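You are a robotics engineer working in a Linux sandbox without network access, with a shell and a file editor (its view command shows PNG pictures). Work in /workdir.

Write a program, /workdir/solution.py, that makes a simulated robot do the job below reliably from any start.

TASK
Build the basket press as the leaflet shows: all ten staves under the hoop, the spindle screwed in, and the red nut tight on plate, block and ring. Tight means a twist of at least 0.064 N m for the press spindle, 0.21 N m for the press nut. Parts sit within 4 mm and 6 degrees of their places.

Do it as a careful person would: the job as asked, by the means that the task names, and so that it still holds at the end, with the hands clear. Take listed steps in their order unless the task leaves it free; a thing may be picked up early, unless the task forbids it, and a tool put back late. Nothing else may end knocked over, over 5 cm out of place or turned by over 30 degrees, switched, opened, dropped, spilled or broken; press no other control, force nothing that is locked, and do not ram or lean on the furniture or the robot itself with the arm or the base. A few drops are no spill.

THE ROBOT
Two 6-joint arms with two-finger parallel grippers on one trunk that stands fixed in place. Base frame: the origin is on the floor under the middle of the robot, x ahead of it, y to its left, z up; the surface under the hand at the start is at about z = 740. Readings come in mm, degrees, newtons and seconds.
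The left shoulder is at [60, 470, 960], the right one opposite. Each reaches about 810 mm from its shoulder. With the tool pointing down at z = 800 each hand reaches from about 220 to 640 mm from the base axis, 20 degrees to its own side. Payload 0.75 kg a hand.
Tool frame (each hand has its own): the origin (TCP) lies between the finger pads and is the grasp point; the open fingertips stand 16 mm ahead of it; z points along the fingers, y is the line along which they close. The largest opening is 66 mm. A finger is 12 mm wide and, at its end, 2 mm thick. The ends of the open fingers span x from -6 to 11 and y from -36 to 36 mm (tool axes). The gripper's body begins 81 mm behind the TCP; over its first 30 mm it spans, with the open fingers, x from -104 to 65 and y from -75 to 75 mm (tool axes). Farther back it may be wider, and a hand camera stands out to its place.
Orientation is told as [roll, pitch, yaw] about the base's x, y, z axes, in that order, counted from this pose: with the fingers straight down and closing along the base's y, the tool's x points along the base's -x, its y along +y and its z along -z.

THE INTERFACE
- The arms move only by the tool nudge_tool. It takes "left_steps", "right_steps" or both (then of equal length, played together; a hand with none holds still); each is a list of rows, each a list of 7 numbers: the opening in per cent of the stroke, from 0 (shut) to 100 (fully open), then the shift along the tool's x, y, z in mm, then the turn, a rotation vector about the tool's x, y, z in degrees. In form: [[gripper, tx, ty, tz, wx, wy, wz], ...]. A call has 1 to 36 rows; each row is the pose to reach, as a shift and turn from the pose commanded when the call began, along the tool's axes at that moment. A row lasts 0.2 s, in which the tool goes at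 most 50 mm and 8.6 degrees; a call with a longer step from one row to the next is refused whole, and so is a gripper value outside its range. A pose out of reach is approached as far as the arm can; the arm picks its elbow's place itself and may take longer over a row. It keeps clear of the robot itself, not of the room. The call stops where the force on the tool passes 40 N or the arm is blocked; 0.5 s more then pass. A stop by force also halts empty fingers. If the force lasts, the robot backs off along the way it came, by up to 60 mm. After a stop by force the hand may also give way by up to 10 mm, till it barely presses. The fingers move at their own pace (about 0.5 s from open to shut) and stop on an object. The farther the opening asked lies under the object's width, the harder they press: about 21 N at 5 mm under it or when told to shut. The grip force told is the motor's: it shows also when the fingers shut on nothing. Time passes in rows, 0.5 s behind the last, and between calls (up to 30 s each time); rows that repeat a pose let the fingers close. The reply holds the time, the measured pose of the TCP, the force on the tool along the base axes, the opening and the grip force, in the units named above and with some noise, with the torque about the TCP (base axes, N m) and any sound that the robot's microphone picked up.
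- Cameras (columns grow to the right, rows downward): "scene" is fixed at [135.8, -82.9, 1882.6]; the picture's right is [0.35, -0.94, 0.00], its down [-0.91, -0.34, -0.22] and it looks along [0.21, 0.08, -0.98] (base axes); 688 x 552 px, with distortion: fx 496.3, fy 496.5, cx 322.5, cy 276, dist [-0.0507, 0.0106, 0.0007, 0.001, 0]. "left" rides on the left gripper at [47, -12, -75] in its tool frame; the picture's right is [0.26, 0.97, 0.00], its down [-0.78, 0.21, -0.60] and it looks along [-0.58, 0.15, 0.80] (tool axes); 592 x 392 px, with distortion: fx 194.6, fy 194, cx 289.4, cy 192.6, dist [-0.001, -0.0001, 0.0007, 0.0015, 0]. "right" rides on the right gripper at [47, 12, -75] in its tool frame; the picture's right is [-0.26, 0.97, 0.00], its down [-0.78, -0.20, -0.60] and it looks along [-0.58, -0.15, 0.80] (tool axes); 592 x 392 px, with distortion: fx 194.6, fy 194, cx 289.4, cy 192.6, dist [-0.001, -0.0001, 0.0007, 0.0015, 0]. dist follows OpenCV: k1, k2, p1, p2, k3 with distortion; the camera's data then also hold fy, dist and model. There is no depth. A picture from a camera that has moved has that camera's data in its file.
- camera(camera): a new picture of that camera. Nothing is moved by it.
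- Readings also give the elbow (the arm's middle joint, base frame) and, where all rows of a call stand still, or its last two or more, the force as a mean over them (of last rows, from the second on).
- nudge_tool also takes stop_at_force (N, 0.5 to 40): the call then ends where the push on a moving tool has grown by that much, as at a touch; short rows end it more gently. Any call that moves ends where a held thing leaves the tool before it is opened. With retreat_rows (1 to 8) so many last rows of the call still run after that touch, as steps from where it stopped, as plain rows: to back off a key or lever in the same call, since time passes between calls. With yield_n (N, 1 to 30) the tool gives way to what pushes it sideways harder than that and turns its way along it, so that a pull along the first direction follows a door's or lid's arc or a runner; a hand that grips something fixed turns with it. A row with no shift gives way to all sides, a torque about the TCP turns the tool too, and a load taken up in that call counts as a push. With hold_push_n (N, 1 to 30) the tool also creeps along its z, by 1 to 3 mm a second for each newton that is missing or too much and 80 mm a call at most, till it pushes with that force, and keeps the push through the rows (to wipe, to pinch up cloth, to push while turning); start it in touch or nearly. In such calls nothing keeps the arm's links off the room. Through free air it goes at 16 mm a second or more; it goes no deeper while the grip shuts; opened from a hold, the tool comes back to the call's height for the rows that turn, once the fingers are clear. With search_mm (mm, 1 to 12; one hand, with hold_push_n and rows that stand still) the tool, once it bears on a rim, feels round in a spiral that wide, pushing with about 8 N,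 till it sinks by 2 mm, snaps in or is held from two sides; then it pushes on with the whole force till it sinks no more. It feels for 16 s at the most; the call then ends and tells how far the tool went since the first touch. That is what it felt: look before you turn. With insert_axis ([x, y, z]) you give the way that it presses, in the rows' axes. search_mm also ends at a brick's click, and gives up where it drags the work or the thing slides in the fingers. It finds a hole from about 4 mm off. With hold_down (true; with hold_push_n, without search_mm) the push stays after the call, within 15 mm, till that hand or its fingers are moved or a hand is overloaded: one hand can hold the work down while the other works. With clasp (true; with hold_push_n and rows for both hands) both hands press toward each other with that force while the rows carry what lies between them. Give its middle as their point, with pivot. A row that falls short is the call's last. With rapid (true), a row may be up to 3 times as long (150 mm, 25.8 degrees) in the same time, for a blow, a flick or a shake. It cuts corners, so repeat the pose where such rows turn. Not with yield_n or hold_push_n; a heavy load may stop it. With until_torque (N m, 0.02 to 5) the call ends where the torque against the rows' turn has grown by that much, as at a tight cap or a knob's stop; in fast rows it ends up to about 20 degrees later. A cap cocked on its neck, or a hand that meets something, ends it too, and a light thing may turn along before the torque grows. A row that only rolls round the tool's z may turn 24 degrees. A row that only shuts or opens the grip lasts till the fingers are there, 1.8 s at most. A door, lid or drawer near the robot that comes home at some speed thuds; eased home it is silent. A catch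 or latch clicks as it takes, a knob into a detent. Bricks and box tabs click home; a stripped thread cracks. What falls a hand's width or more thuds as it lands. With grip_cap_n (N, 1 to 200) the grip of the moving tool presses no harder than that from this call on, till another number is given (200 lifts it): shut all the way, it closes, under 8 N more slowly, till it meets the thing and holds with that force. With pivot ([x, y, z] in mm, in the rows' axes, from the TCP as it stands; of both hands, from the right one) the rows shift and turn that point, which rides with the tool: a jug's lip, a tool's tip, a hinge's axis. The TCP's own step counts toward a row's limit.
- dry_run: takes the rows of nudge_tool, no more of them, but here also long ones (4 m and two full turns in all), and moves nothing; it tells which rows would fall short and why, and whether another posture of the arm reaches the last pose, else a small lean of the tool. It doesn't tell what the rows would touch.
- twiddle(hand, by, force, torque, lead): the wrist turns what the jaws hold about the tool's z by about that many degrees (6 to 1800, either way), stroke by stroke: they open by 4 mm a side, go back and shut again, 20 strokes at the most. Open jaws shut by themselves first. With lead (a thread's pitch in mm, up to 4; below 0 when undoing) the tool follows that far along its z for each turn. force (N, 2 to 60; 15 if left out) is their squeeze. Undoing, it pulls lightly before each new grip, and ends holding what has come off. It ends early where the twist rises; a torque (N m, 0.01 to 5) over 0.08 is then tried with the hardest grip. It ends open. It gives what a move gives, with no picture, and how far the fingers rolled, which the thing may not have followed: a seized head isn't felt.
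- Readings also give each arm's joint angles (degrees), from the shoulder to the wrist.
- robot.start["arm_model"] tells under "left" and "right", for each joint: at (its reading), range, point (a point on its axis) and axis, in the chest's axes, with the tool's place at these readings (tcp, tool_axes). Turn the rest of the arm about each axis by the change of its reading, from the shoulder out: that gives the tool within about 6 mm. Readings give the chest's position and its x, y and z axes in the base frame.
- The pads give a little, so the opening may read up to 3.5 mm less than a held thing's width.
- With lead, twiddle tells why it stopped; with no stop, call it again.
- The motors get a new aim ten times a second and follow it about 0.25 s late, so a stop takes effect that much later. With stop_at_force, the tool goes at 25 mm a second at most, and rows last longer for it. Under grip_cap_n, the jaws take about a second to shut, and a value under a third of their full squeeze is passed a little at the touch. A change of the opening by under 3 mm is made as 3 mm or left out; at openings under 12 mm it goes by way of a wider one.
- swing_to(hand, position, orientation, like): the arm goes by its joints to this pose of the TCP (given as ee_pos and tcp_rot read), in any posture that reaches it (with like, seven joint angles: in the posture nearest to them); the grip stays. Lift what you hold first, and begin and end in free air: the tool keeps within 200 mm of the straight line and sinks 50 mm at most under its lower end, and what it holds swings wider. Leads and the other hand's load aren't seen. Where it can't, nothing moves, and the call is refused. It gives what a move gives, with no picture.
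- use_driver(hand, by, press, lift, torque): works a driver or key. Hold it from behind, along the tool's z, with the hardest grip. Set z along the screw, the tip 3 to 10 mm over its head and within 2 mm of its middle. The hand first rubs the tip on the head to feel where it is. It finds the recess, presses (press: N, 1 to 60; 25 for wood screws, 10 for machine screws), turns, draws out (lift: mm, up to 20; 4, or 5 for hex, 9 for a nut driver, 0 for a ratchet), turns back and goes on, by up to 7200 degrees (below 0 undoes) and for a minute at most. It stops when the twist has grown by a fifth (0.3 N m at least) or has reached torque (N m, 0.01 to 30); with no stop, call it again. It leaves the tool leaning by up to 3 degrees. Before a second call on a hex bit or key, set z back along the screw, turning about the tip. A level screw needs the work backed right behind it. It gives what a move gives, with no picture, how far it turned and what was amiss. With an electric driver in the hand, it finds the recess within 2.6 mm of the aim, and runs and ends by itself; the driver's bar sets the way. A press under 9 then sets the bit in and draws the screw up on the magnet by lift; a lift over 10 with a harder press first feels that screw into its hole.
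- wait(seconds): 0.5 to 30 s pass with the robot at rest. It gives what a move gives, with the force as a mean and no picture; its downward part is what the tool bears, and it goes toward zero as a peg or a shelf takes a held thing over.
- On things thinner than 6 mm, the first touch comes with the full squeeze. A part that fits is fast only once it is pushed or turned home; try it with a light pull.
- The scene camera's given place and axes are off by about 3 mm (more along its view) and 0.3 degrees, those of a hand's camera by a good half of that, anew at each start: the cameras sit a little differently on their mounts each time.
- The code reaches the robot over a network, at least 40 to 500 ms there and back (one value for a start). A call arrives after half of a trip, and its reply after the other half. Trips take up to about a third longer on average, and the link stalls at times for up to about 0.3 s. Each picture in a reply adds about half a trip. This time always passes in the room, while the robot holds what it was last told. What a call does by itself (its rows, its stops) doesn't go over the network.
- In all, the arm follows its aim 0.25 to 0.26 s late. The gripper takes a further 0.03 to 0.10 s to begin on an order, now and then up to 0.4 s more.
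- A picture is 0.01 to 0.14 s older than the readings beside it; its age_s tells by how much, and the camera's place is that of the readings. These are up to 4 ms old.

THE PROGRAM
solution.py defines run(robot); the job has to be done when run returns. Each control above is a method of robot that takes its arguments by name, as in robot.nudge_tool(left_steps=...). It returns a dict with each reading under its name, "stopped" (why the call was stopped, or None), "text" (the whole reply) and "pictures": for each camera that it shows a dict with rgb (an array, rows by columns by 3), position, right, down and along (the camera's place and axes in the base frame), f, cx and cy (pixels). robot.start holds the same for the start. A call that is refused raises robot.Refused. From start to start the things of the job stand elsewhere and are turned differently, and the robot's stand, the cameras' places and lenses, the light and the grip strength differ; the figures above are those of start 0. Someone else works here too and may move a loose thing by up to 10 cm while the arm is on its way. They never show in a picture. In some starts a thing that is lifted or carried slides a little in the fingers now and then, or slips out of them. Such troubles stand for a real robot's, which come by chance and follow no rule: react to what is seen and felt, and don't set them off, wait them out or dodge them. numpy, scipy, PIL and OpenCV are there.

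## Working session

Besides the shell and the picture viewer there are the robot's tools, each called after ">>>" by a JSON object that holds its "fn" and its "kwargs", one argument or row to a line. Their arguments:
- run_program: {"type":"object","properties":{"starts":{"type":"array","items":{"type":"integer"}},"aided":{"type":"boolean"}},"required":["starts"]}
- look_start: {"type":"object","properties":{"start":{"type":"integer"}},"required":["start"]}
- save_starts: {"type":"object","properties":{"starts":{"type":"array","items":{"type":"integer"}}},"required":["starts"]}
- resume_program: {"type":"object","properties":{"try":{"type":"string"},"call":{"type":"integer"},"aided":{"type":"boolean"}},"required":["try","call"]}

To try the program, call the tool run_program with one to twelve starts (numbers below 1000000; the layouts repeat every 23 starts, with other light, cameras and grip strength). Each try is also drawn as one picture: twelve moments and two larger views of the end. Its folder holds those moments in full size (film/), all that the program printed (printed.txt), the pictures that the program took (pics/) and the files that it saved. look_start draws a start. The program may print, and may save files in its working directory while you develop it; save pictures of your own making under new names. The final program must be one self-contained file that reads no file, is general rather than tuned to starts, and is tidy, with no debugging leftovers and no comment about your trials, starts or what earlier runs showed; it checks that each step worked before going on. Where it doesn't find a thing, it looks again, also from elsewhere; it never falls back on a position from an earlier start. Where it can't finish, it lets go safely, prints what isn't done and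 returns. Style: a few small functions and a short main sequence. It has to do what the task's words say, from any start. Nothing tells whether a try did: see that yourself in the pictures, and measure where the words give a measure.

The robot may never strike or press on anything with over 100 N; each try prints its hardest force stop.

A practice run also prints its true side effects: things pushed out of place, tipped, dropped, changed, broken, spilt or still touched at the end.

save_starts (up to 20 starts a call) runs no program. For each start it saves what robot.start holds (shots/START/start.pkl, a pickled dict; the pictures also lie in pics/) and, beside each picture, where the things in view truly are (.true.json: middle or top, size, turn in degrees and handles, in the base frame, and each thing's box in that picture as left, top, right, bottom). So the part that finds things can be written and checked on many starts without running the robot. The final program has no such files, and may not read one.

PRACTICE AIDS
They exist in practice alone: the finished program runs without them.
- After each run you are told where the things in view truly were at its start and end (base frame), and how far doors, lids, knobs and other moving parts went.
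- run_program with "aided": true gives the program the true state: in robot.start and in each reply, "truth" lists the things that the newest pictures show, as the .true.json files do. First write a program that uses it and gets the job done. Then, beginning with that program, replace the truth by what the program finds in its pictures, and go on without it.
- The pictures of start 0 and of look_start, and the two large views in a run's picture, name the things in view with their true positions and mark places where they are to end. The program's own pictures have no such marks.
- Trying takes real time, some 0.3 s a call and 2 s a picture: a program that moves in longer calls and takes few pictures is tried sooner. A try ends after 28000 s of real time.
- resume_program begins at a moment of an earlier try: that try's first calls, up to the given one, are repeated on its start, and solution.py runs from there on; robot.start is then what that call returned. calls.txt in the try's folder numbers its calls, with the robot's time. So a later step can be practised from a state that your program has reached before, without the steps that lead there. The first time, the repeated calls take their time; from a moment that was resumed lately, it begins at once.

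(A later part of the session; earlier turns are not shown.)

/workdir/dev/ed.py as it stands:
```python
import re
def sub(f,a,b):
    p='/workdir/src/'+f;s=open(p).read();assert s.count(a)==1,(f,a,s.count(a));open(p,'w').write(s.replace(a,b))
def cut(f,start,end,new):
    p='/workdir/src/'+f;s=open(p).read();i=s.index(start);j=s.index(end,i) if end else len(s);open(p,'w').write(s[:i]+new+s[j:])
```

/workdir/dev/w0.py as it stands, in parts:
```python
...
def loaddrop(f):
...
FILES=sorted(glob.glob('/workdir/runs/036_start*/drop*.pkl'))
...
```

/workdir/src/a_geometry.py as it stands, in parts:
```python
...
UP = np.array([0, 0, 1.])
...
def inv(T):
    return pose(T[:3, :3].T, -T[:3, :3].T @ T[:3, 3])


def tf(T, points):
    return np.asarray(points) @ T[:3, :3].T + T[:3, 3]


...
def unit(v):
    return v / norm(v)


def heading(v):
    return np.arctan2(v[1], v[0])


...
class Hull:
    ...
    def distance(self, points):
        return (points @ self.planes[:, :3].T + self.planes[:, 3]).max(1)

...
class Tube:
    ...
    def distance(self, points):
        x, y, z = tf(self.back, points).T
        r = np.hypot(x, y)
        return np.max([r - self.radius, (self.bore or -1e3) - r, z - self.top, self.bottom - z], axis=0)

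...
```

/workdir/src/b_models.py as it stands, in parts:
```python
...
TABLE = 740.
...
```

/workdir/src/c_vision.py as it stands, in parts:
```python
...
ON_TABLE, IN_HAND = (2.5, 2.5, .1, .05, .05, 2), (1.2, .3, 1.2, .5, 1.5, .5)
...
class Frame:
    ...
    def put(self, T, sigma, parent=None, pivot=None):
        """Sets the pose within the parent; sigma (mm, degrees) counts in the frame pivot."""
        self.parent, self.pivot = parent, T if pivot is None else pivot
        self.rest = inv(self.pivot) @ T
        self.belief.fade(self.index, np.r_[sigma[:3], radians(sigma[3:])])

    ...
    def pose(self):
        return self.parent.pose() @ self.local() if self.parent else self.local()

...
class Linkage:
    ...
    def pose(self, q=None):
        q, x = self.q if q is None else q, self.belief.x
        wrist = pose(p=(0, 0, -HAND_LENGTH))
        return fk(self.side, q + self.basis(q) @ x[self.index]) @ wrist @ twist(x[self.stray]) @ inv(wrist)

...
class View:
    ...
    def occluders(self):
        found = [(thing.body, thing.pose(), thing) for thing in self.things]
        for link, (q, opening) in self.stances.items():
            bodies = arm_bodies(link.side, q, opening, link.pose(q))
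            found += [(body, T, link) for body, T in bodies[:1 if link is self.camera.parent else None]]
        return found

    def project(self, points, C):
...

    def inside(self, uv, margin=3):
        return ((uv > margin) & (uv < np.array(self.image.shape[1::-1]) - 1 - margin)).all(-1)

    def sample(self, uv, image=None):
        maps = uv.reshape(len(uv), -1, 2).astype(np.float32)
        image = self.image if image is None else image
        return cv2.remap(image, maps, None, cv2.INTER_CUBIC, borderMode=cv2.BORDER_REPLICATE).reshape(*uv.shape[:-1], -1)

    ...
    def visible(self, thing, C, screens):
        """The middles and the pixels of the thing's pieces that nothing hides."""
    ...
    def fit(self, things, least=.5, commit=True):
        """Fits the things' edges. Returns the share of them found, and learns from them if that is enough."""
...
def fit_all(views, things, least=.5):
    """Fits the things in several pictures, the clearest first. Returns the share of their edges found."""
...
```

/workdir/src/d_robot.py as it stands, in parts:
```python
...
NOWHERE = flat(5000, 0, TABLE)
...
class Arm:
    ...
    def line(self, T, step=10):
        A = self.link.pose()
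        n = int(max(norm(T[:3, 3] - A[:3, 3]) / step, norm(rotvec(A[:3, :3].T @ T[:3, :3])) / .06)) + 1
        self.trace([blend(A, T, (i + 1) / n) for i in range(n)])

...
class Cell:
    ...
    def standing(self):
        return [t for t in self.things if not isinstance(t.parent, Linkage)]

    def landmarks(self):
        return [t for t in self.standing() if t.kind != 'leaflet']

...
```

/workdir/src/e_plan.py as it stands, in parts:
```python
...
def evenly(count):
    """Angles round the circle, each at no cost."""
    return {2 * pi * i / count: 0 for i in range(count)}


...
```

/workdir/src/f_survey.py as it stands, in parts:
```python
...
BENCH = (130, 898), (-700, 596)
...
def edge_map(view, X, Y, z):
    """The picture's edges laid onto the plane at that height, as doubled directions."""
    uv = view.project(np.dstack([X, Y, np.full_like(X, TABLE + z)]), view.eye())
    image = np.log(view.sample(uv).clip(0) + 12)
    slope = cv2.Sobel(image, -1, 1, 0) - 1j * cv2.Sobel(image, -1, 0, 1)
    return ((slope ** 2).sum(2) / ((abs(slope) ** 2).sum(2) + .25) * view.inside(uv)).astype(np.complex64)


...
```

View /workdir/view/a.png

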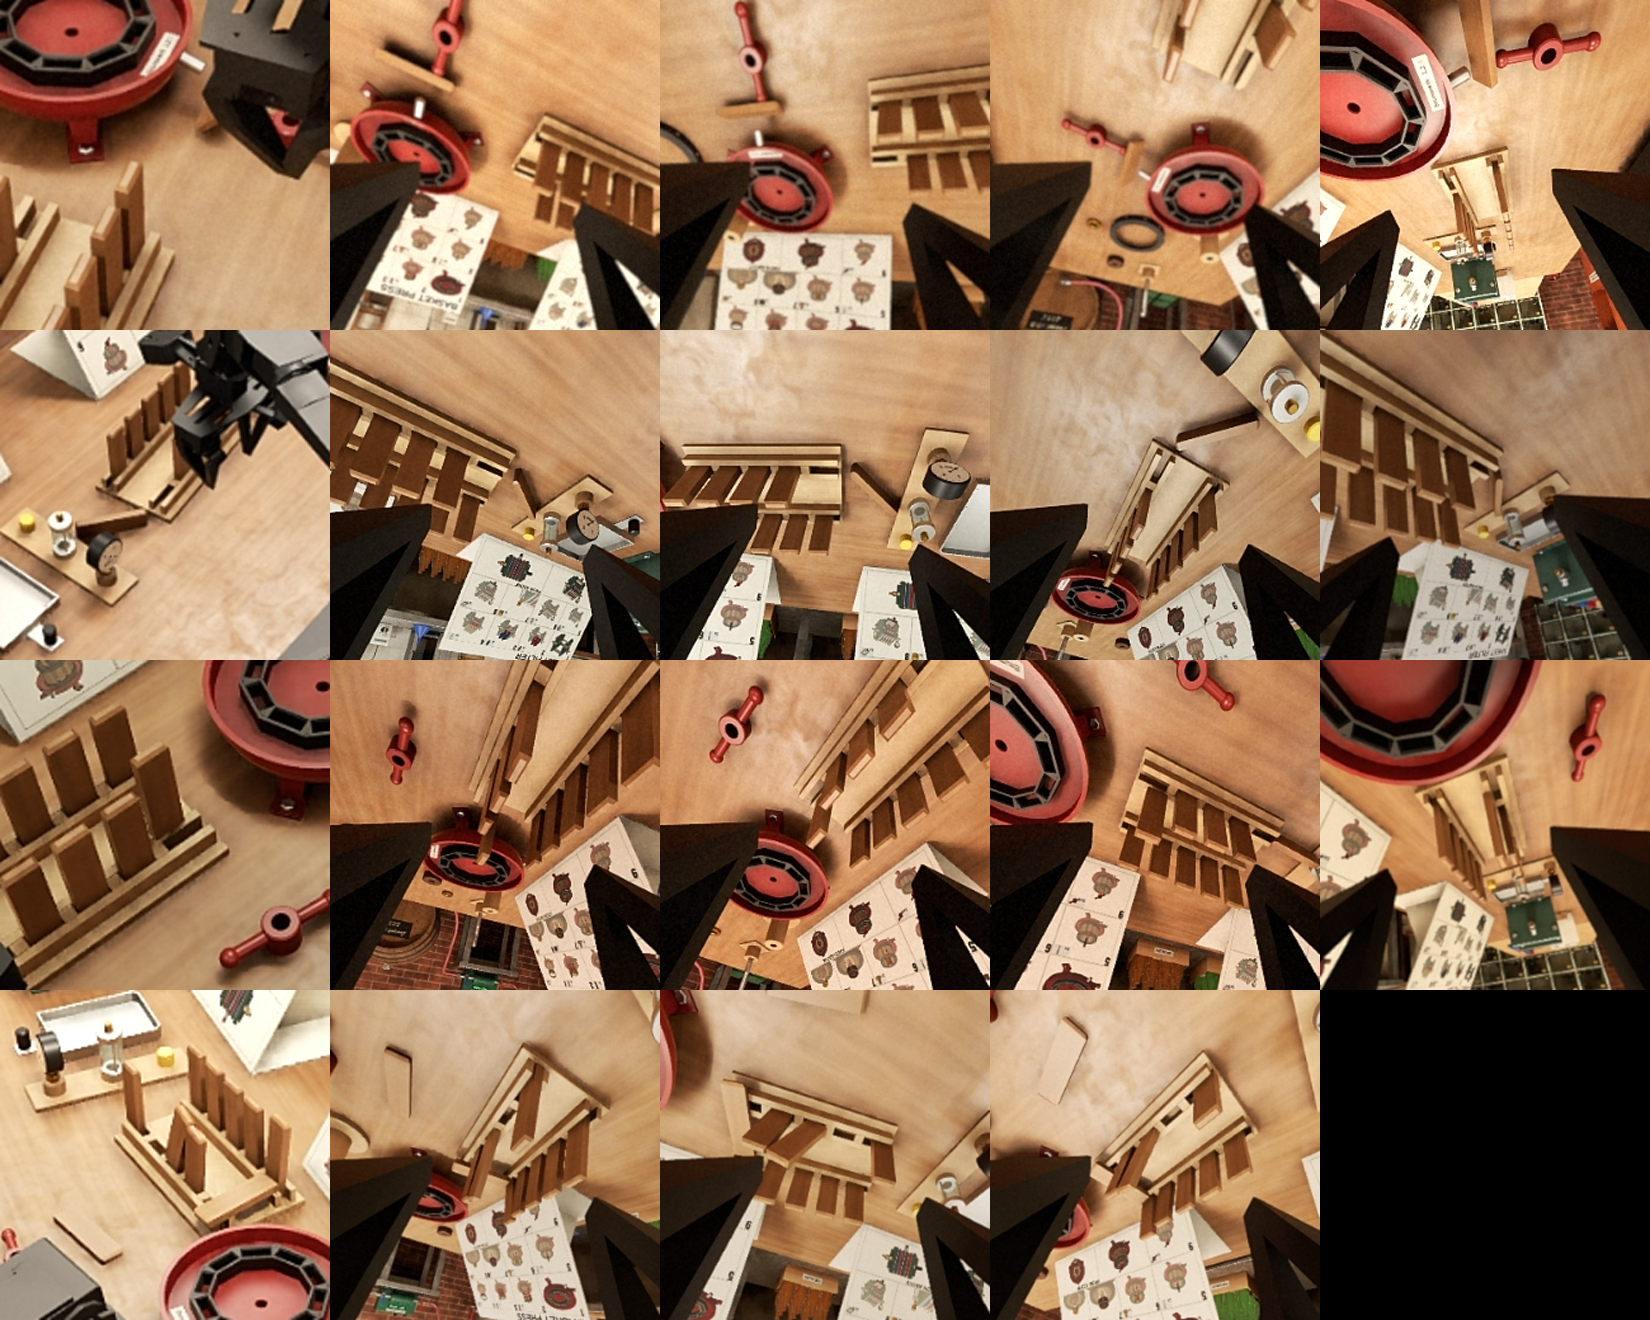

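```bash
cd /workdir; export OMP_NUM_THREADS=1 OPENBLAS_NUM_THREADS=1; python3 -c "
import cv2;print(cv2.__version__,cv2.createLineSegmentDetector)"; cat > src/f_fallen.py <<'E'
# ---------------------------------------------------------------- finding a long part that has fallen

def edge_field(image):
    """The edges of an image as doubled directions: complex numbers of a size up to 1."""
    image = np.log(image.clip(0) + 12)
    slope = cv2.Sobel(image, -1, 1, 0) - 1j * cv2.Sobel(image, -1, 0, 1)
    return ((slope ** 2).sum(2) / ((abs(slope) ** 2).sum(2) + .25)).astype(np.complex64)


class Clues:
    """The edges in some pictures that none of the known things accounts for."""

    def __init__(self, views, things):
        self.pictures = []
        for view in views:
            eye, screens, free = view.eye(), view.occluders(), np.ones(view.image.shape[:2], np.uint8)
            for uv in (view.visible(thing, eye, screens)[1] for thing in things):
                cv2.polylines(free, np.rint(2 * uv[:, ::2] - uv[:, 1:2]).astype(np.int32), False, 0, 2)
            field = edge_field(view.image) * free
            field = cv2.GaussianBlur(np.dstack([field.real, field.imag]), (0, 0), .7) @ [1, 1j]
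            self.pictures.append((view, eye, np.pad(field[1:-1, 1:-1], 1)))

    def support(self, points, directions, pictures=None):
        """How well all pictures show edges that pass these points in these directions; a mean over each row."""
        total = 0
        for view, eye, field in pictures or self.pictures:
            uv = view.project(points, eye)
            way = np.angle((view.project(points + directions, eye) - uv) @ [1j, 1])
            column, row = np.moveaxis(np.rint(uv).clip(0, np.array(field.shape[::-1]) - 1).astype(int), -1, 0)
            total = total + (field[row, column] * np.exp(2j * way)).real.clip(0).mean(-1)
        return total

    def lines(self, length):
        """Straight edges in space over the table, as pairs of ends: each picture's, at the heights that suit the others."""
        found, heights = [], TABLE + np.array(list(product(np.arange(2, 175, 3.5), repeat=2)))
        heights = heights[heights.min(1) < TABLE + 80]
        for picture in self.pictures:
            view, eye, _ = picture
            for segment in cv2.createLineSegmentDetector(quant=1).detect(view.image[..., 1].astype(np.uint8))[0]:
                rays = view.rays(segment.reshape(2, 2)) @ eye[:3, :3].T
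                ends = eye[:3, 3] + rays * ((heights - eye[2, 3]) / np.minimum(rays[:, 2], -.01))[..., None]
                span = norm(ends[:, 1] - ends[:, 0], axis=1)
                ends = ends[(span > .35 * length) & (span < 1.1 * length) & on_bench(ends.mean(1))]
                points, way = np.linspace(ends[:, 0], ends[:, 1], 9, axis=1)[:, 1:-1], .01 * np.diff(ends, axis=1)
                if len(ends) and norm(segment[0, :2] - segment[0, 2:]) > 12 and self.support(points[0], way[0], [picture]) > .15:
                    merit = self.support(points, way) * norm(way[:, 0], axis=1) ** .5
                    found += [(merit[i], ends[i]) for i in np.argsort(-merit)[:2]]
        return [ends for _, ends in sorted(found, key=lambda line: -line[0])[:200]]


def on_bench(points):
    return ((points[:, :2] > np.min(BENCH, axis=1)) & (points[:, :2] < np.max(BENCH, axis=1))).all(1)


def toppled(cell, thing, views):
    """Poses in which a long part may lie, lean or stand, the likeliest first."""
    others, size, rng = [t for t in cell.standing() if t is not thing], thing.body.high - thing.body.low, np.random.default_rng(0)
    clues, corners = Clues(views, others), np.array(list(product((-.5, .5), (-.5, .5), (0,)))) * size
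    points = np.array([c + (0, 0, z * size[2]) for c in corners for z in np.linspace(-.44, .44, 7)]
                      + [(x, y, z) * size for x, y, z in product((-.25, .25), (-.5, .5), (-.48, .48))])
    directions = np.array([UP] * 28 + [(1, 0, 0)] * 8)

    def best(turns, middles, count):
        turned = turns.as_matrix().swapaxes(1, 2)
        placed = points @ turned + middles[:, None]
        merit = clues.support(placed, directions @ turned) - .1 * (TABLE - 2 - placed[..., 2].min(1)).clip(0)
        order = np.argsort(-merit)[:count]
        return merit[order], turns[order], middles[order]

    found = []
    for a, b in clues.lines(size[2]):
        way = unit(b - a)
        rolls = Rotation.from_euler('zyz', [(r, np.arccos(way[2]), heading(way)) for r in evenly(24) for _ in range(4)])
        middles = np.tile([a + way * size[2] / 2, b - way * size[2] / 2], (48, 1))
        found.append(best(rolls, middles + rolls.apply(np.tile(corners[[0, 0, 1, 1]], (24, 1))), 1))
    found, tried = sorted(found, key=lambda f: -f[0][0]), []
    for merit, turns, middles in found:
        T = pose(turns[0].as_matrix(), middles[0]) @ pose(p=-thing.body.middle)
        if len(tried) < 12 and all(norm(middles[0] - t[2][0]) > 8 for t in tried) and all(
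                t.body.distance(tf(inv(t.pose()) @ T, thing.body.cloud), 1) > -4.5 for t in others):
            for spread in (2, 1.5, 1, .7, .5):
                i, jolt = rng.integers(len(turns), size=150), spread * rng.normal(size=(150, 6)) * (1, 1, 3, .02, .02, .12)
                merit, turns, middles = best(turns[i] * Rotation.from_rotvec(jolt[:, 3:]), middles[i] + turns[i].apply(jolt[:, :3]), 5)
            tried.append((merit, turns, middles))
    for merit, turns, middles in sorted(tried, key=lambda f: -f[0][0]):
        thing.merit = merit[0]  #dbg
        yield pose(turns[0].as_matrix(), middles[0]) @ pose(p=-thing.body.middle)
E
python3 - <<'E'
import sys;sys.path.insert(0,'dev')
from ed import *
sub('c_vision.py','''    def inside(self, uv, margin=3):''','''    def rays(self, uv):
        """The directions, in the camera's frame, in which these pixels look."""
        p = self.picture
        lens = np.array([[p['f'], 0, p['cx']], [0, p['fy'], p['cy']], [0, 0, 1]])
        return np.c_[cv2.undistortPoints(uv[:, None], lens, np.array(p['dist']))[:, 0], np.ones(len(uv))]

    def inside(self, uv, margin=3):''')
sub('f_survey.py','''    image = np.log(view.sample(uv).clip(0) + 12)
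    slope = cv2.Sobel(image, -1, 1, 0) - 1j * cv2.Sobel(image, -1, 0, 1)
    return ((slope ** 2).sum(2) / ((abs(slope) ** 2).sum(2) + .25) * view.inside(uv)).astype(np.complex64)''','''    return edge_field(view.sample(uv)) * view.inside(uv)''')
E
cat > dev/w1.py <<'E'
from w0 import *
k,n=map(int,sys.argv[1:3]);lib.say=lambda *a:None
for f in FILES[k::n]:
    cell,views,thing,target,lost,mode=loaddrop(f);t0=time.time();out=[];b=cell.belief;x,P=b.x,b.P
    for v in views[1:]: v.fit(cell.landmarks(),commit=False)
    for T in islice(toppled(cell,thing,views),4):
        b.x,b.P=x,P;c=tf(T,thing.body.middle);thing.put(T,(2,2,4,2,2,8),None,pose(T[:3,:3],c));s=fit_all(views,[thing]);c2=tf(thing.pose(),thing.body.middle)
        d=min([norm(c2-l[0]) for l in lost] or [99]);out.append('%s%.2f/%.2f/%.0f'%('*'*int(d<6),thing.merit,s,d));thing.put(NOWHERE,ON_TABLE)
    print(f[-15:-4].replace('/drop0',':'),mode,len(views),'lost',[(int(norm((l[0]-target)[:2])),l[2]) for l in lost],' '.join(out),'%.0fs'%(time.time()-t0),flush=True)
E
(timeout 560 python3 dev/w1.py 0 2 & timeout 560 python3 dev/w1.py 1 2; wait) 2>&1 | sort
```

```text
4.12.0 <built-in function createLineSegmentDetector>
47:075 rim 4 lost [(98, 91), (6, 0)] 1.81/0.56/245 1.79/0.43/238 1.77/0.49/238 1.76/0.46/241 6s
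47:112 air 7 lost [(0, 0), (318, 91), (241, 0)] 2.97/0.38/138 2.96/0.40/137 2.87/0.37/138 2.87/0.34/136 13s
47:141 rim 4 lost [(4, 0), (197, 0), (123, 92), (78, 0)] 1.56/0.50/269 1.53/0.36/86 1.52/0.41/88 1.51/0.46/279 6s
50:087 air 7 lost [(117, 90)] 2.83/0.39/149 2.71/0.39/129 2.64/0.39/141 2.56/0.40/701 15s
50:126 rim 7 lost [(91, 90), (193, 90)] 3.20/0.38/128 2.76/0.43/423 2.75/0.40/444 2.69/0.39/455 12s
50:164 base 7 lost [(70, 95), (124, 90), (226, 90)] 2.61/0.37/124 2.56/0.41/139 2.56/0.47/448 2.55/0.48/439 13s
50:196 rim 4 lost [(61, 107), (100, 95), (166, 90), (277, 90)] 1.74/0.00/332 1.58/0.00/313 1.58/0.30/61 1.57/0.33/248 6s
54:077 rim 5 lost [(84, 90)] 2.02/0.37/243 2.00/0.35/60 1.99/0.43/237 1.96/0.31/54 9s
54:106 rim 4 lost [(86, 90), (60, 97)] 1.89/0.57/207 1.88/0.47/207 1.79/0.35/207 1.75/0.29/190 6s
54:156 base 7 lost [(180, 90), (44, 90), (126, 0), (191, 97)] 2.94/0.28/291 2.94/0.33/292 2.59/0.47/186 2.54/0.48/184 13s
57:091 rim 4 lost [(62, 91), (92, 0)] 1.89/0.28/194 1.86/0.23/186 1.52/0.26/261 1.50/0.19/859 6s
57:127 rim 7 lost [(232, 91), (0, 0), (140, 0)] 2.60/0.30/175 2.58/0.30/179 2.56/0.29/276 2.33/0.38/277 12s
60:074 rim 4 lost [(2, 1)] 1.90/0.39/268 1.90/0.51/267 1.85/0.55/269 1.84/0.45/264 7s
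60:109 rim 7 lost [(188, 0), (32, 90)] 2.89/0.23/299 2.88/0.33/362 2.87/0.34/361 2.84/0.27/306 11s
60:144 air 6 lost [(155, 0), (82, 90), (227, 90)] 2.54/0.43/158 2.54/0.36/155 2.53/0.34/156 2.51/0.36/159 10s
60:173 base 4 lost [(78, 0), (131, 90), (29, 21), (65, 9), (115, 90)] 1.53/0.46/276 1.50/0.40/260 1.47/0.42/265 1.44/0.36/350 6s
64:084 air 6 lost [(68, 90)] 3.04/0.34/454 2.94/0.43/464 2.82/0.30/398 2.75/0.41/443 9s
64:120 rim 4 lost [(137, 90), (6, 6)] 1.88/0.36/305 1.88/0.47/306 1.88/0.47/299 1.81/0.47/288 6s
64:152 base 4 lost [(2, 0), (196, 90), (93, 6)] 1.72/0.40/118 1.71/0.35/124 1.68/0.34/186 1.64/0.30/178 6s
64:193 rim 7 lost [(191, 0), (82, 90), (39, 90), (150, 6)] 2.73/0.31/340 2.71/0.32/339 2.67/0.39/346 2.59/0.35/354 13s
```

```bash
cd /workdir && wc -l src/*.py && cat src/a_geometry.py src/b_models.py
```

```text
  222 src/a_geometry.py
   84 src/b_models.py
  333 src/c_vision.py
  172 src/d_robot.py
  253 src/e_plan.py
   56 src/e_travel.py
   87 src/f_fallen.py
  161 src/f_survey.py
  339 src/g_handle.py
  153 src/h_screw.py
   84 src/i_main.py
 1944 total
"""Builds the basket press: ten staves, hoop, spindle, plate, block, ring and nut.

Every part has a small solid model. A Kalman filter fits the models' edges to the
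pictures and so learns both where things are and how each arm errs. A planner picks
hand, grip and path against the same models. Units: mm, radians, newtons.
"""
from collections import defaultdict, namedtuple
from contextlib import suppress
from functools import lru_cache
from itertools import islice, pairwise, product

import cv2
import numpy as np
from numpy import cos, pi, radians, sin
from numpy.linalg import norm
from scipy.fft import fft2, ifft2
from scipy.spatial import ConvexHull
from scipy.spatial.transform import Rotation

# ---------------------------------------------------------------- poses and kinematics

UP = np.array([0, 0, 1.])
DOWNWARD = np.diag([-1., 1, -1])
SHOULDER = {'left': np.array([60., 470, 960]), 'right': np.array([60., -470, 960])}
JOINT_SIGN = {'left': np.array([-1., 1, 1, -1, 1, -1]), 'right': np.ones(6)}
JOINT_AXIS = [2, 1, 1, 2, 1, 2]
JOINT_OFFSET = [(0, 0, 0), (0, 0, 0), (59.55, 0, 300), (0, 0, 200), (0, 0, 100), (0, 0, 105)]
JOINT_LOW, JOINT_HIGH = radians([-120, -80, 26, -150, 10, -162]), radians([120, 67, 160, 150, 120, 162])
HAND_LENGTH = 199.75


def rot(axis, angle):
    c, s = cos(angle), sin(angle)
    return np.array([[[1, 0, 0], [0, c, -s], [0, s, c]], [[c, 0, s], [0, 1, 0], [-s, 0, c]],
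                     [[c, -s, 0], [s, c, 0], [0, 0, 1]]][axis], float)


def pose(R=None, p=(0, 0, 0)):
    T = np.eye(4)
    T[:3, 3] = p
    if R is not None:
        T[:3, :3] = R
    return T


def flat(x, y, z, yaw=0.):
    return pose(rot(2, yaw), (x, y, z))


def twist(x):
    return pose(cv2.Rodrigues(np.array(x[3:], float))[0], x[:3])


def inv(T):
    return pose(T[:3, :3].T, -T[:3, :3].T @ T[:3, 3])


def tf(T, points):
    return np.asarray(points) @ T[:3, :3].T + T[:3, 3]


def shifted(T, by):
    return pose(T[:3, :3], T[:3, 3] + by)


def rotvec(R):
    return Rotation.from_matrix(R).as_rotvec()


def unit(v):
    return v / norm(v)


def heading(v):
    return np.arctan2(v[1], v[0])


def blend(A, B, s):
    turn = twist(np.r_[0, 0, 0, s * rotvec(A[:3, :3].T @ B[:3, :3])])
    return shifted(A @ turn, s * (B[:3, 3] - A[:3, 3]))


def leaning(azimuth, tilt, roll=0.):
    """Tool axes for fingers that lean by tilt from straight down toward azimuth."""
    return rot(2, azimuth) @ rot(1, -tilt) @ DOWNWARD @ rot(2, roll)


def frames(side, q):
    """The six joint frames and, last, the tool frame."""
    out = [pose(p=SHOULDER[side])]
    for axis, offset, angle in zip(JOINT_AXIS, JOINT_OFFSET, q):
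        out.append(out[-1] @ pose(rot(axis, angle), offset))
    return out[1:] + [out[-1] @ pose(p=(0, 0, HAND_LENGTH - 105))]


def fk(side, q):
    return frames(side, q)[-1]


def jacobian(side, q, point=None):
    chain = frames(side, q)
    point = chain[-1][:3, 3] if point is None else point
    axes = np.array([f[:3, a] for f, a in zip(chain, JOINT_AXIS)])
    return np.c_[np.cross(axes, point - np.array([f[:3, 3] for f in chain[:6]])), axes].T


def ik(side, T):
    """Joint angles for a tool pose, with elbow up and wrist bent forward; None if out of reach."""
    wrist = T[:3, 3] - HAND_LENGTH * T[:3, 2] - SHOULDER[side]
    upper, kink = norm(JOINT_OFFSET[2]), np.arctan2(JOINT_OFFSET[2][0], 300)
    c = (wrist @ wrist - upper ** 2 - 300 ** 2) / (600 * upper)
    if abs(c) > 1:
        return None
    bend = np.arccos(c)
    lift = np.arctan2(norm(wrist[:2]), wrist[2]) - np.arctan2(300 * sin(bend), upper + 300 * c) - kink
    M = (rot(2, heading(wrist)) @ rot(1, lift + bend + kink)).T @ T[:3, :3]
    return np.array([heading(wrist), lift, bend + kink, heading(M[:, 2]), np.arccos(np.clip(M[2, 2], -1, 1)),
                     np.arctan2(M[2, 1], -M[2, 0])])


def gravity_load(side, q):
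    """The torque of the arm's weight on each joint, in units of hand weight times metres."""
    chain = frames(side, q)
    load = np.zeros(6)
    for joints, centre, mass in ((2, chain[2][:3, 3], .87), (4, chain[4][:3, 3], 1.73), (6, tf(chain[5], (-21, 0, 0)), 1)):
        for j in range(joints):
            lever, axis = centre - chain[j][:3, 3], chain[j][:3, JOINT_AXIS[j]]
            load[j] += mass * (lever[0] * axis[1] - lever[1] * axis[0]) / 1000
    return load


# ---------------------------------------------------------------- solids

def line_points(a, b, spacing):
    return np.linspace(a, b, int(norm(np.subtract(b, a)) / spacing) + 2)


def circle_points(radius, z, n):
    a = np.linspace(0, 2 * pi, n + 1)
    return np.c_[radius * cos(a), radius * sin(a), np.full(n + 1, z)]


class Hull:
    """A convex solid. Its edges are polylines that may show in a picture."""

    def __init__(self, corners, edges=()):
        hull = ConvexHull(corners)
        self.planes, self.lines = np.unique(hull.equations.round(5), axis=0), list(edges)
        ends = [hull.points[np.intersect1d(hull.simplices[i], hull.simplices[j])]
                for i, around in enumerate(hull.neighbors) for j in around
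                if i < j and hull.equations[i, :3] @ hull.equations[j, :3] < .9999]
        self.cloud = np.vstack([line_points(a, b, 5) for a, b in ends])

    def distance(self, points):
        return (points @ self.planes[:, :3].T + self.planes[:, 3]).max(1)

    def hides(self, eye, points, pad):
        rate = (points - eye) @ self.planes[:, :3].T + 1e-9
        t = (pad - self.planes[:, :3] @ eye - self.planes[:, 3]) / rate
        return np.where(rate < 0, t, 0).max(1).clip(0) < np.where(rate > 0, t, 1).min(1).clip(None, 1)

    def edges(self, eye):
        return self.lines


def box(xs, ys, zs, bevel=None, T=np.eye(4)):
    """A box; with a bevel given, its edges are looked for in pictures, that far inside."""
    edges = []
    if bevel is not None:
        inner = tf(T, list(product(*[(a + bevel, b - bevel) for a, b in (xs, ys, zs)])))
        edges = [inner[[i, i + step]] for step in (1, 2, 4) for i in range(8) if not i & step]
    return Hull(tf(T, list(product(xs, ys, zs))), edges)


class Tube:
    """A cylinder along the z of T, with a bore. Rims are its circles (radius, z) that show."""

    def __init__(self, radius, bottom, top, bore=0., rims=None, sides=True, T=np.eye(4)):
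        self.radius, self.bottom, self.top, self.bore, self.sides = radius, bottom, top, bore, sides
        self.T, self.back = T, inv(T)
        radii = [radius, bore] if bore else [radius]
        self.rims = list(product(radii, (bottom, top))) if rims is None else rims
        levels = np.linspace(bottom, top, int((top - bottom) / 12) + 2)
        self.cloud = tf(T, np.vstack([circle_points(r, z, int(r) + 6) for r in radii for z in levels]))

    def distance(self, points):
        x, y, z = tf(self.back, points).T
        r = np.hypot(x, y)
        return np.max([r - self.radius, (self.bore or -1e3) - r, z - self.top, self.bottom - z], axis=0)

    def hides(self, eye, points, pad):
        eye = tf(self.back, eye)
        d = tf(self.back, points) - eye + 1e-9
        a, b = (d[:, :2] ** 2).sum(1), d[:, :2] @ eye[:2]
        root = np.sqrt((b * b - a * (eye[:2] @ eye[:2] - (self.radius + pad) ** 2)).clip(0))
        low, high = np.sort([(z - eye[2]) / d[:, 2] for z in (self.bottom - pad, self.top + pad)], axis=0)
        t0, t1 = np.maximum(low, (-b - root) / a).clip(0), np.minimum(high, (-b + root) / a).clip(None, 1)
        widest = np.maximum(*[norm(eye[:2] + t[:, None] * d[:, :2], axis=1) for t in (t0, t1)])
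        return (t0 < t1) & (widest > self.bore - pad)

    def edges(self, eye):
        eye = tf(self.back, eye)
        lines = [circle_points(r, z, 72) for r, z in self.rims]
        if self.sides and norm(eye[:2]) > self.radius:
            spread = np.arccos(self.radius / norm(eye[:2]))
            for a in heading(eye) + np.array([spread, -spread]):
                lines.append([(self.radius * cos(a), self.radius * sin(a), z) for z in (self.bottom, self.top)])
        return [tf(self.T, line) for line in lines]


class Body:
    """Solids that move as one."""

    def __init__(self, *solids):
        self.solids = solids
        self.cloud = np.vstack([s.cloud for s in solids])
        self.low, self.high = self.cloud.min(0), self.cloud.max(0)
        self.middle, self.radius = (self.low + self.high) / 2, norm(self.high - self.low) / 2

    def distance(self, points, limit):
        points = points[((points > self.low - limit) & (points < self.high + limit)).all(1)]
        return min(limit, *(s.distance(points).min() for s in self.solids)) if len(points) else limit
# ---------------------------------------------------------------- the parts (origin: middle of the foot)

TABLE = 740.
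FLOOR, COLLAR = 42., 60.          # heights above the table of the base's floor and of its pocket mouths
POCKET_RADIUS = 56.6
POCKETS = [flat(0, 0, 0, radians(a)) @ flat(POCKET_RADIUS, 0, FLOOR, pi / 2) for a in range(0, 360, 36)]
SLOTS = [flat(x, y, 10) for y in (-40, 40) for x in (-84, -42, 0, 42, 84)]


def outline(xs, ys, z, T=np.eye(4)):
    corners = tf(T, [(xs[0], ys[0], z), (xs[1], ys[0], z), (xs[1], ys[1], z), (xs[0], ys[1], z)])
    return [corners[[i - 1, i]] for i in range(4)]


def base_body():
    marks = outline((-85.5, -72.1), (-27.9, 27.9), FLOOR)
    for pocket in POCKETS:
        marks += outline((-15.07, 15.07), (-6.45, 6.45), COLLAR - FLOOR, pocket)
    return Body(Tube(92, 0, FLOOR, rims=[(5, FLOOR)], sides=False),
                Tube(100, 30, 58.5, 94.2, rims=[(100, 58.5), (94.2, 58.5)], sides=False),
                Tube(69, FLOOR, COLLAR, 47.5, rims=[], sides=False),
                Hull(list(product((-118, -90), (-5, 5), (33, 51))), marks),
                *[box((85, 110), (-13, 13), (0, 10), T=flat(0, 0, 0, radians(a))) for a in (0, 120, 240)])


def rack_body():
    dividers = [[(x + d, y - 5.8, 28), (x + d, y + 5.8, 28)] for x, d, y in product((-63, -21, 21, 63), (-6, 6), (-40, 40))]
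    return Body(Hull(list(product((-112, 112), (-65, 65), (0, 9))), dividers), box((-112, 112), (-65, 65), (0, 10), 0),
                *[box((-107.5, 107.5), (y - 4.1, y + 4.1), (10, 28), 0) for y in (-50, -30, 30, 50)])


def stave_body():
    loops = [outline((-14 + d, 14 - d), (-5 + d, 5 - d), z) for d, z in ((2.3, 0), (.15, 2.8), (.15, 97.2), (2.3, 100))]
    uprights = [np.array([low[0], high[0]]) for low, high in zip(loops[1], loops[2])]
    return Body(Hull(np.vstack(sum(loops, [])), sum(loops, uprights)))


def nut_body():
    across = pose(rot(1, pi / 2), (0, 0, 17.5))
    wings = [Tube(5, a, b, rims=[], T=across) for a, b in ((-40, -15), (15, 40))]
    balls = [Tube(7.3, a, b, rims=[], sides=False, T=across) for a, b in ((-53, -39), (39, 53))]
    return Body(Tube(15, 0, 26, 7, rims=[(14.7, .3), (15, 24.5), (13.6, 26), (7, 26)]), *wings, *balls)


def leaflet_body(left=208):
    face = np.array([(0, left, 0), (0, -208, 0), (145, -208, 265), (145, left, 265)])
    return Body(Hull(np.r_[face, face * (0, 1, 0) + (200, 0, 0)], [face[[i - 1, i]] for i in range(4)]))


BODIES = {
    'base': base_body(),
    'leaflet': leaflet_body(),
    'rack': rack_body(),
    'stave': stave_body(),
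    'hoop': Body(Tube(68.2, 0, 19, 64.5, rims=[(68.1, 0), (68.1, 19)]), Tube(68.2, 15, 19, 52.4, rims=[(52.4, 19)], sides=False)),
    'holder': Body(box((-31.5, 31.5), (-31.5, 31.5), (0, 6), 0), Tube(19.5, 6, 40, 8.5, rims=[(19.5, 6), (19.5, 40), (8.5, 40)])),
    'spindle': Body(Tube(4, 0, 9, rims=[(4, 0)]), Tube(6.85, 9, 72, rims=[(6.85, 9)]), Tube(6.6, 72, 142, rims=[]),
                    Tube(5, 142, 146, rims=[(4.5, 146)], sides=False)),
    'plate': Body(Tube(46, 0, 12, 7.5, rims=[(46, 0), (46, 12)]), Tube(20.8, 12, 88, 7.5, rims=[(20.8, 12), (20.8, 86), (18.8, 88), (7.3, 88)])),
    'block': Body(Tube(26, 0, 22, 7.6, rims=[(25.6, .3), (25.4, 21.6), (8.3, 21.6)])),
    'ring': Body(Tube(18, 0, 10, 7.8, rims=[(17.8, .2), (17.6, 9.8), (9.8, 10), (7.8, 1)])),
    'nut': nut_body(),
}

# ---------------------------------------------------------------- the robot's shape

PAD, TIP = (-4, 10), 16           # the ends of the fingers along the tool's x and z
FINGER = np.array([*product(PAD, (0, 2.5), [TIP + .5]), (21, 2, -38), (21, 19, -38), *product((-23, 24), (2, 26), [-57])])
PALM = Body(box((-28, 28), (-78, 78), (-102, -69)), box((-109, -25), (-27, 27), (-135, -77)),
            box((25, 69), (-34, 34), (-108, -68)), box((-32, 32), (-40, 40), (-225, -100)))
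FOREARM = Body(box((-32, 32), (-36, 36), (-20, 300)))
UPPER_ARM = Body(box((-35, 75), (-45, 45), (0, 330)))


@lru_cache(None)
def fingers(opening):
    knuckle = np.array(list(product((-25, 29), (2, 27), (-70, -48))))
    return Body(*[Hull((part + (0, opening / 2, 0)) * (1, s, 1)) for part in (FINGER, knuckle) for s in (1, -1)])


def arm_bodies(side, q, opening, tool=None):
    chain = frames(side, q)
    tool = chain[-1] if tool is None else tool
    return [(fingers(round(opening)), tool), (PALM, tool), (FOREARM, chain[2]), (UPPER_ARM, chain[1])]
```

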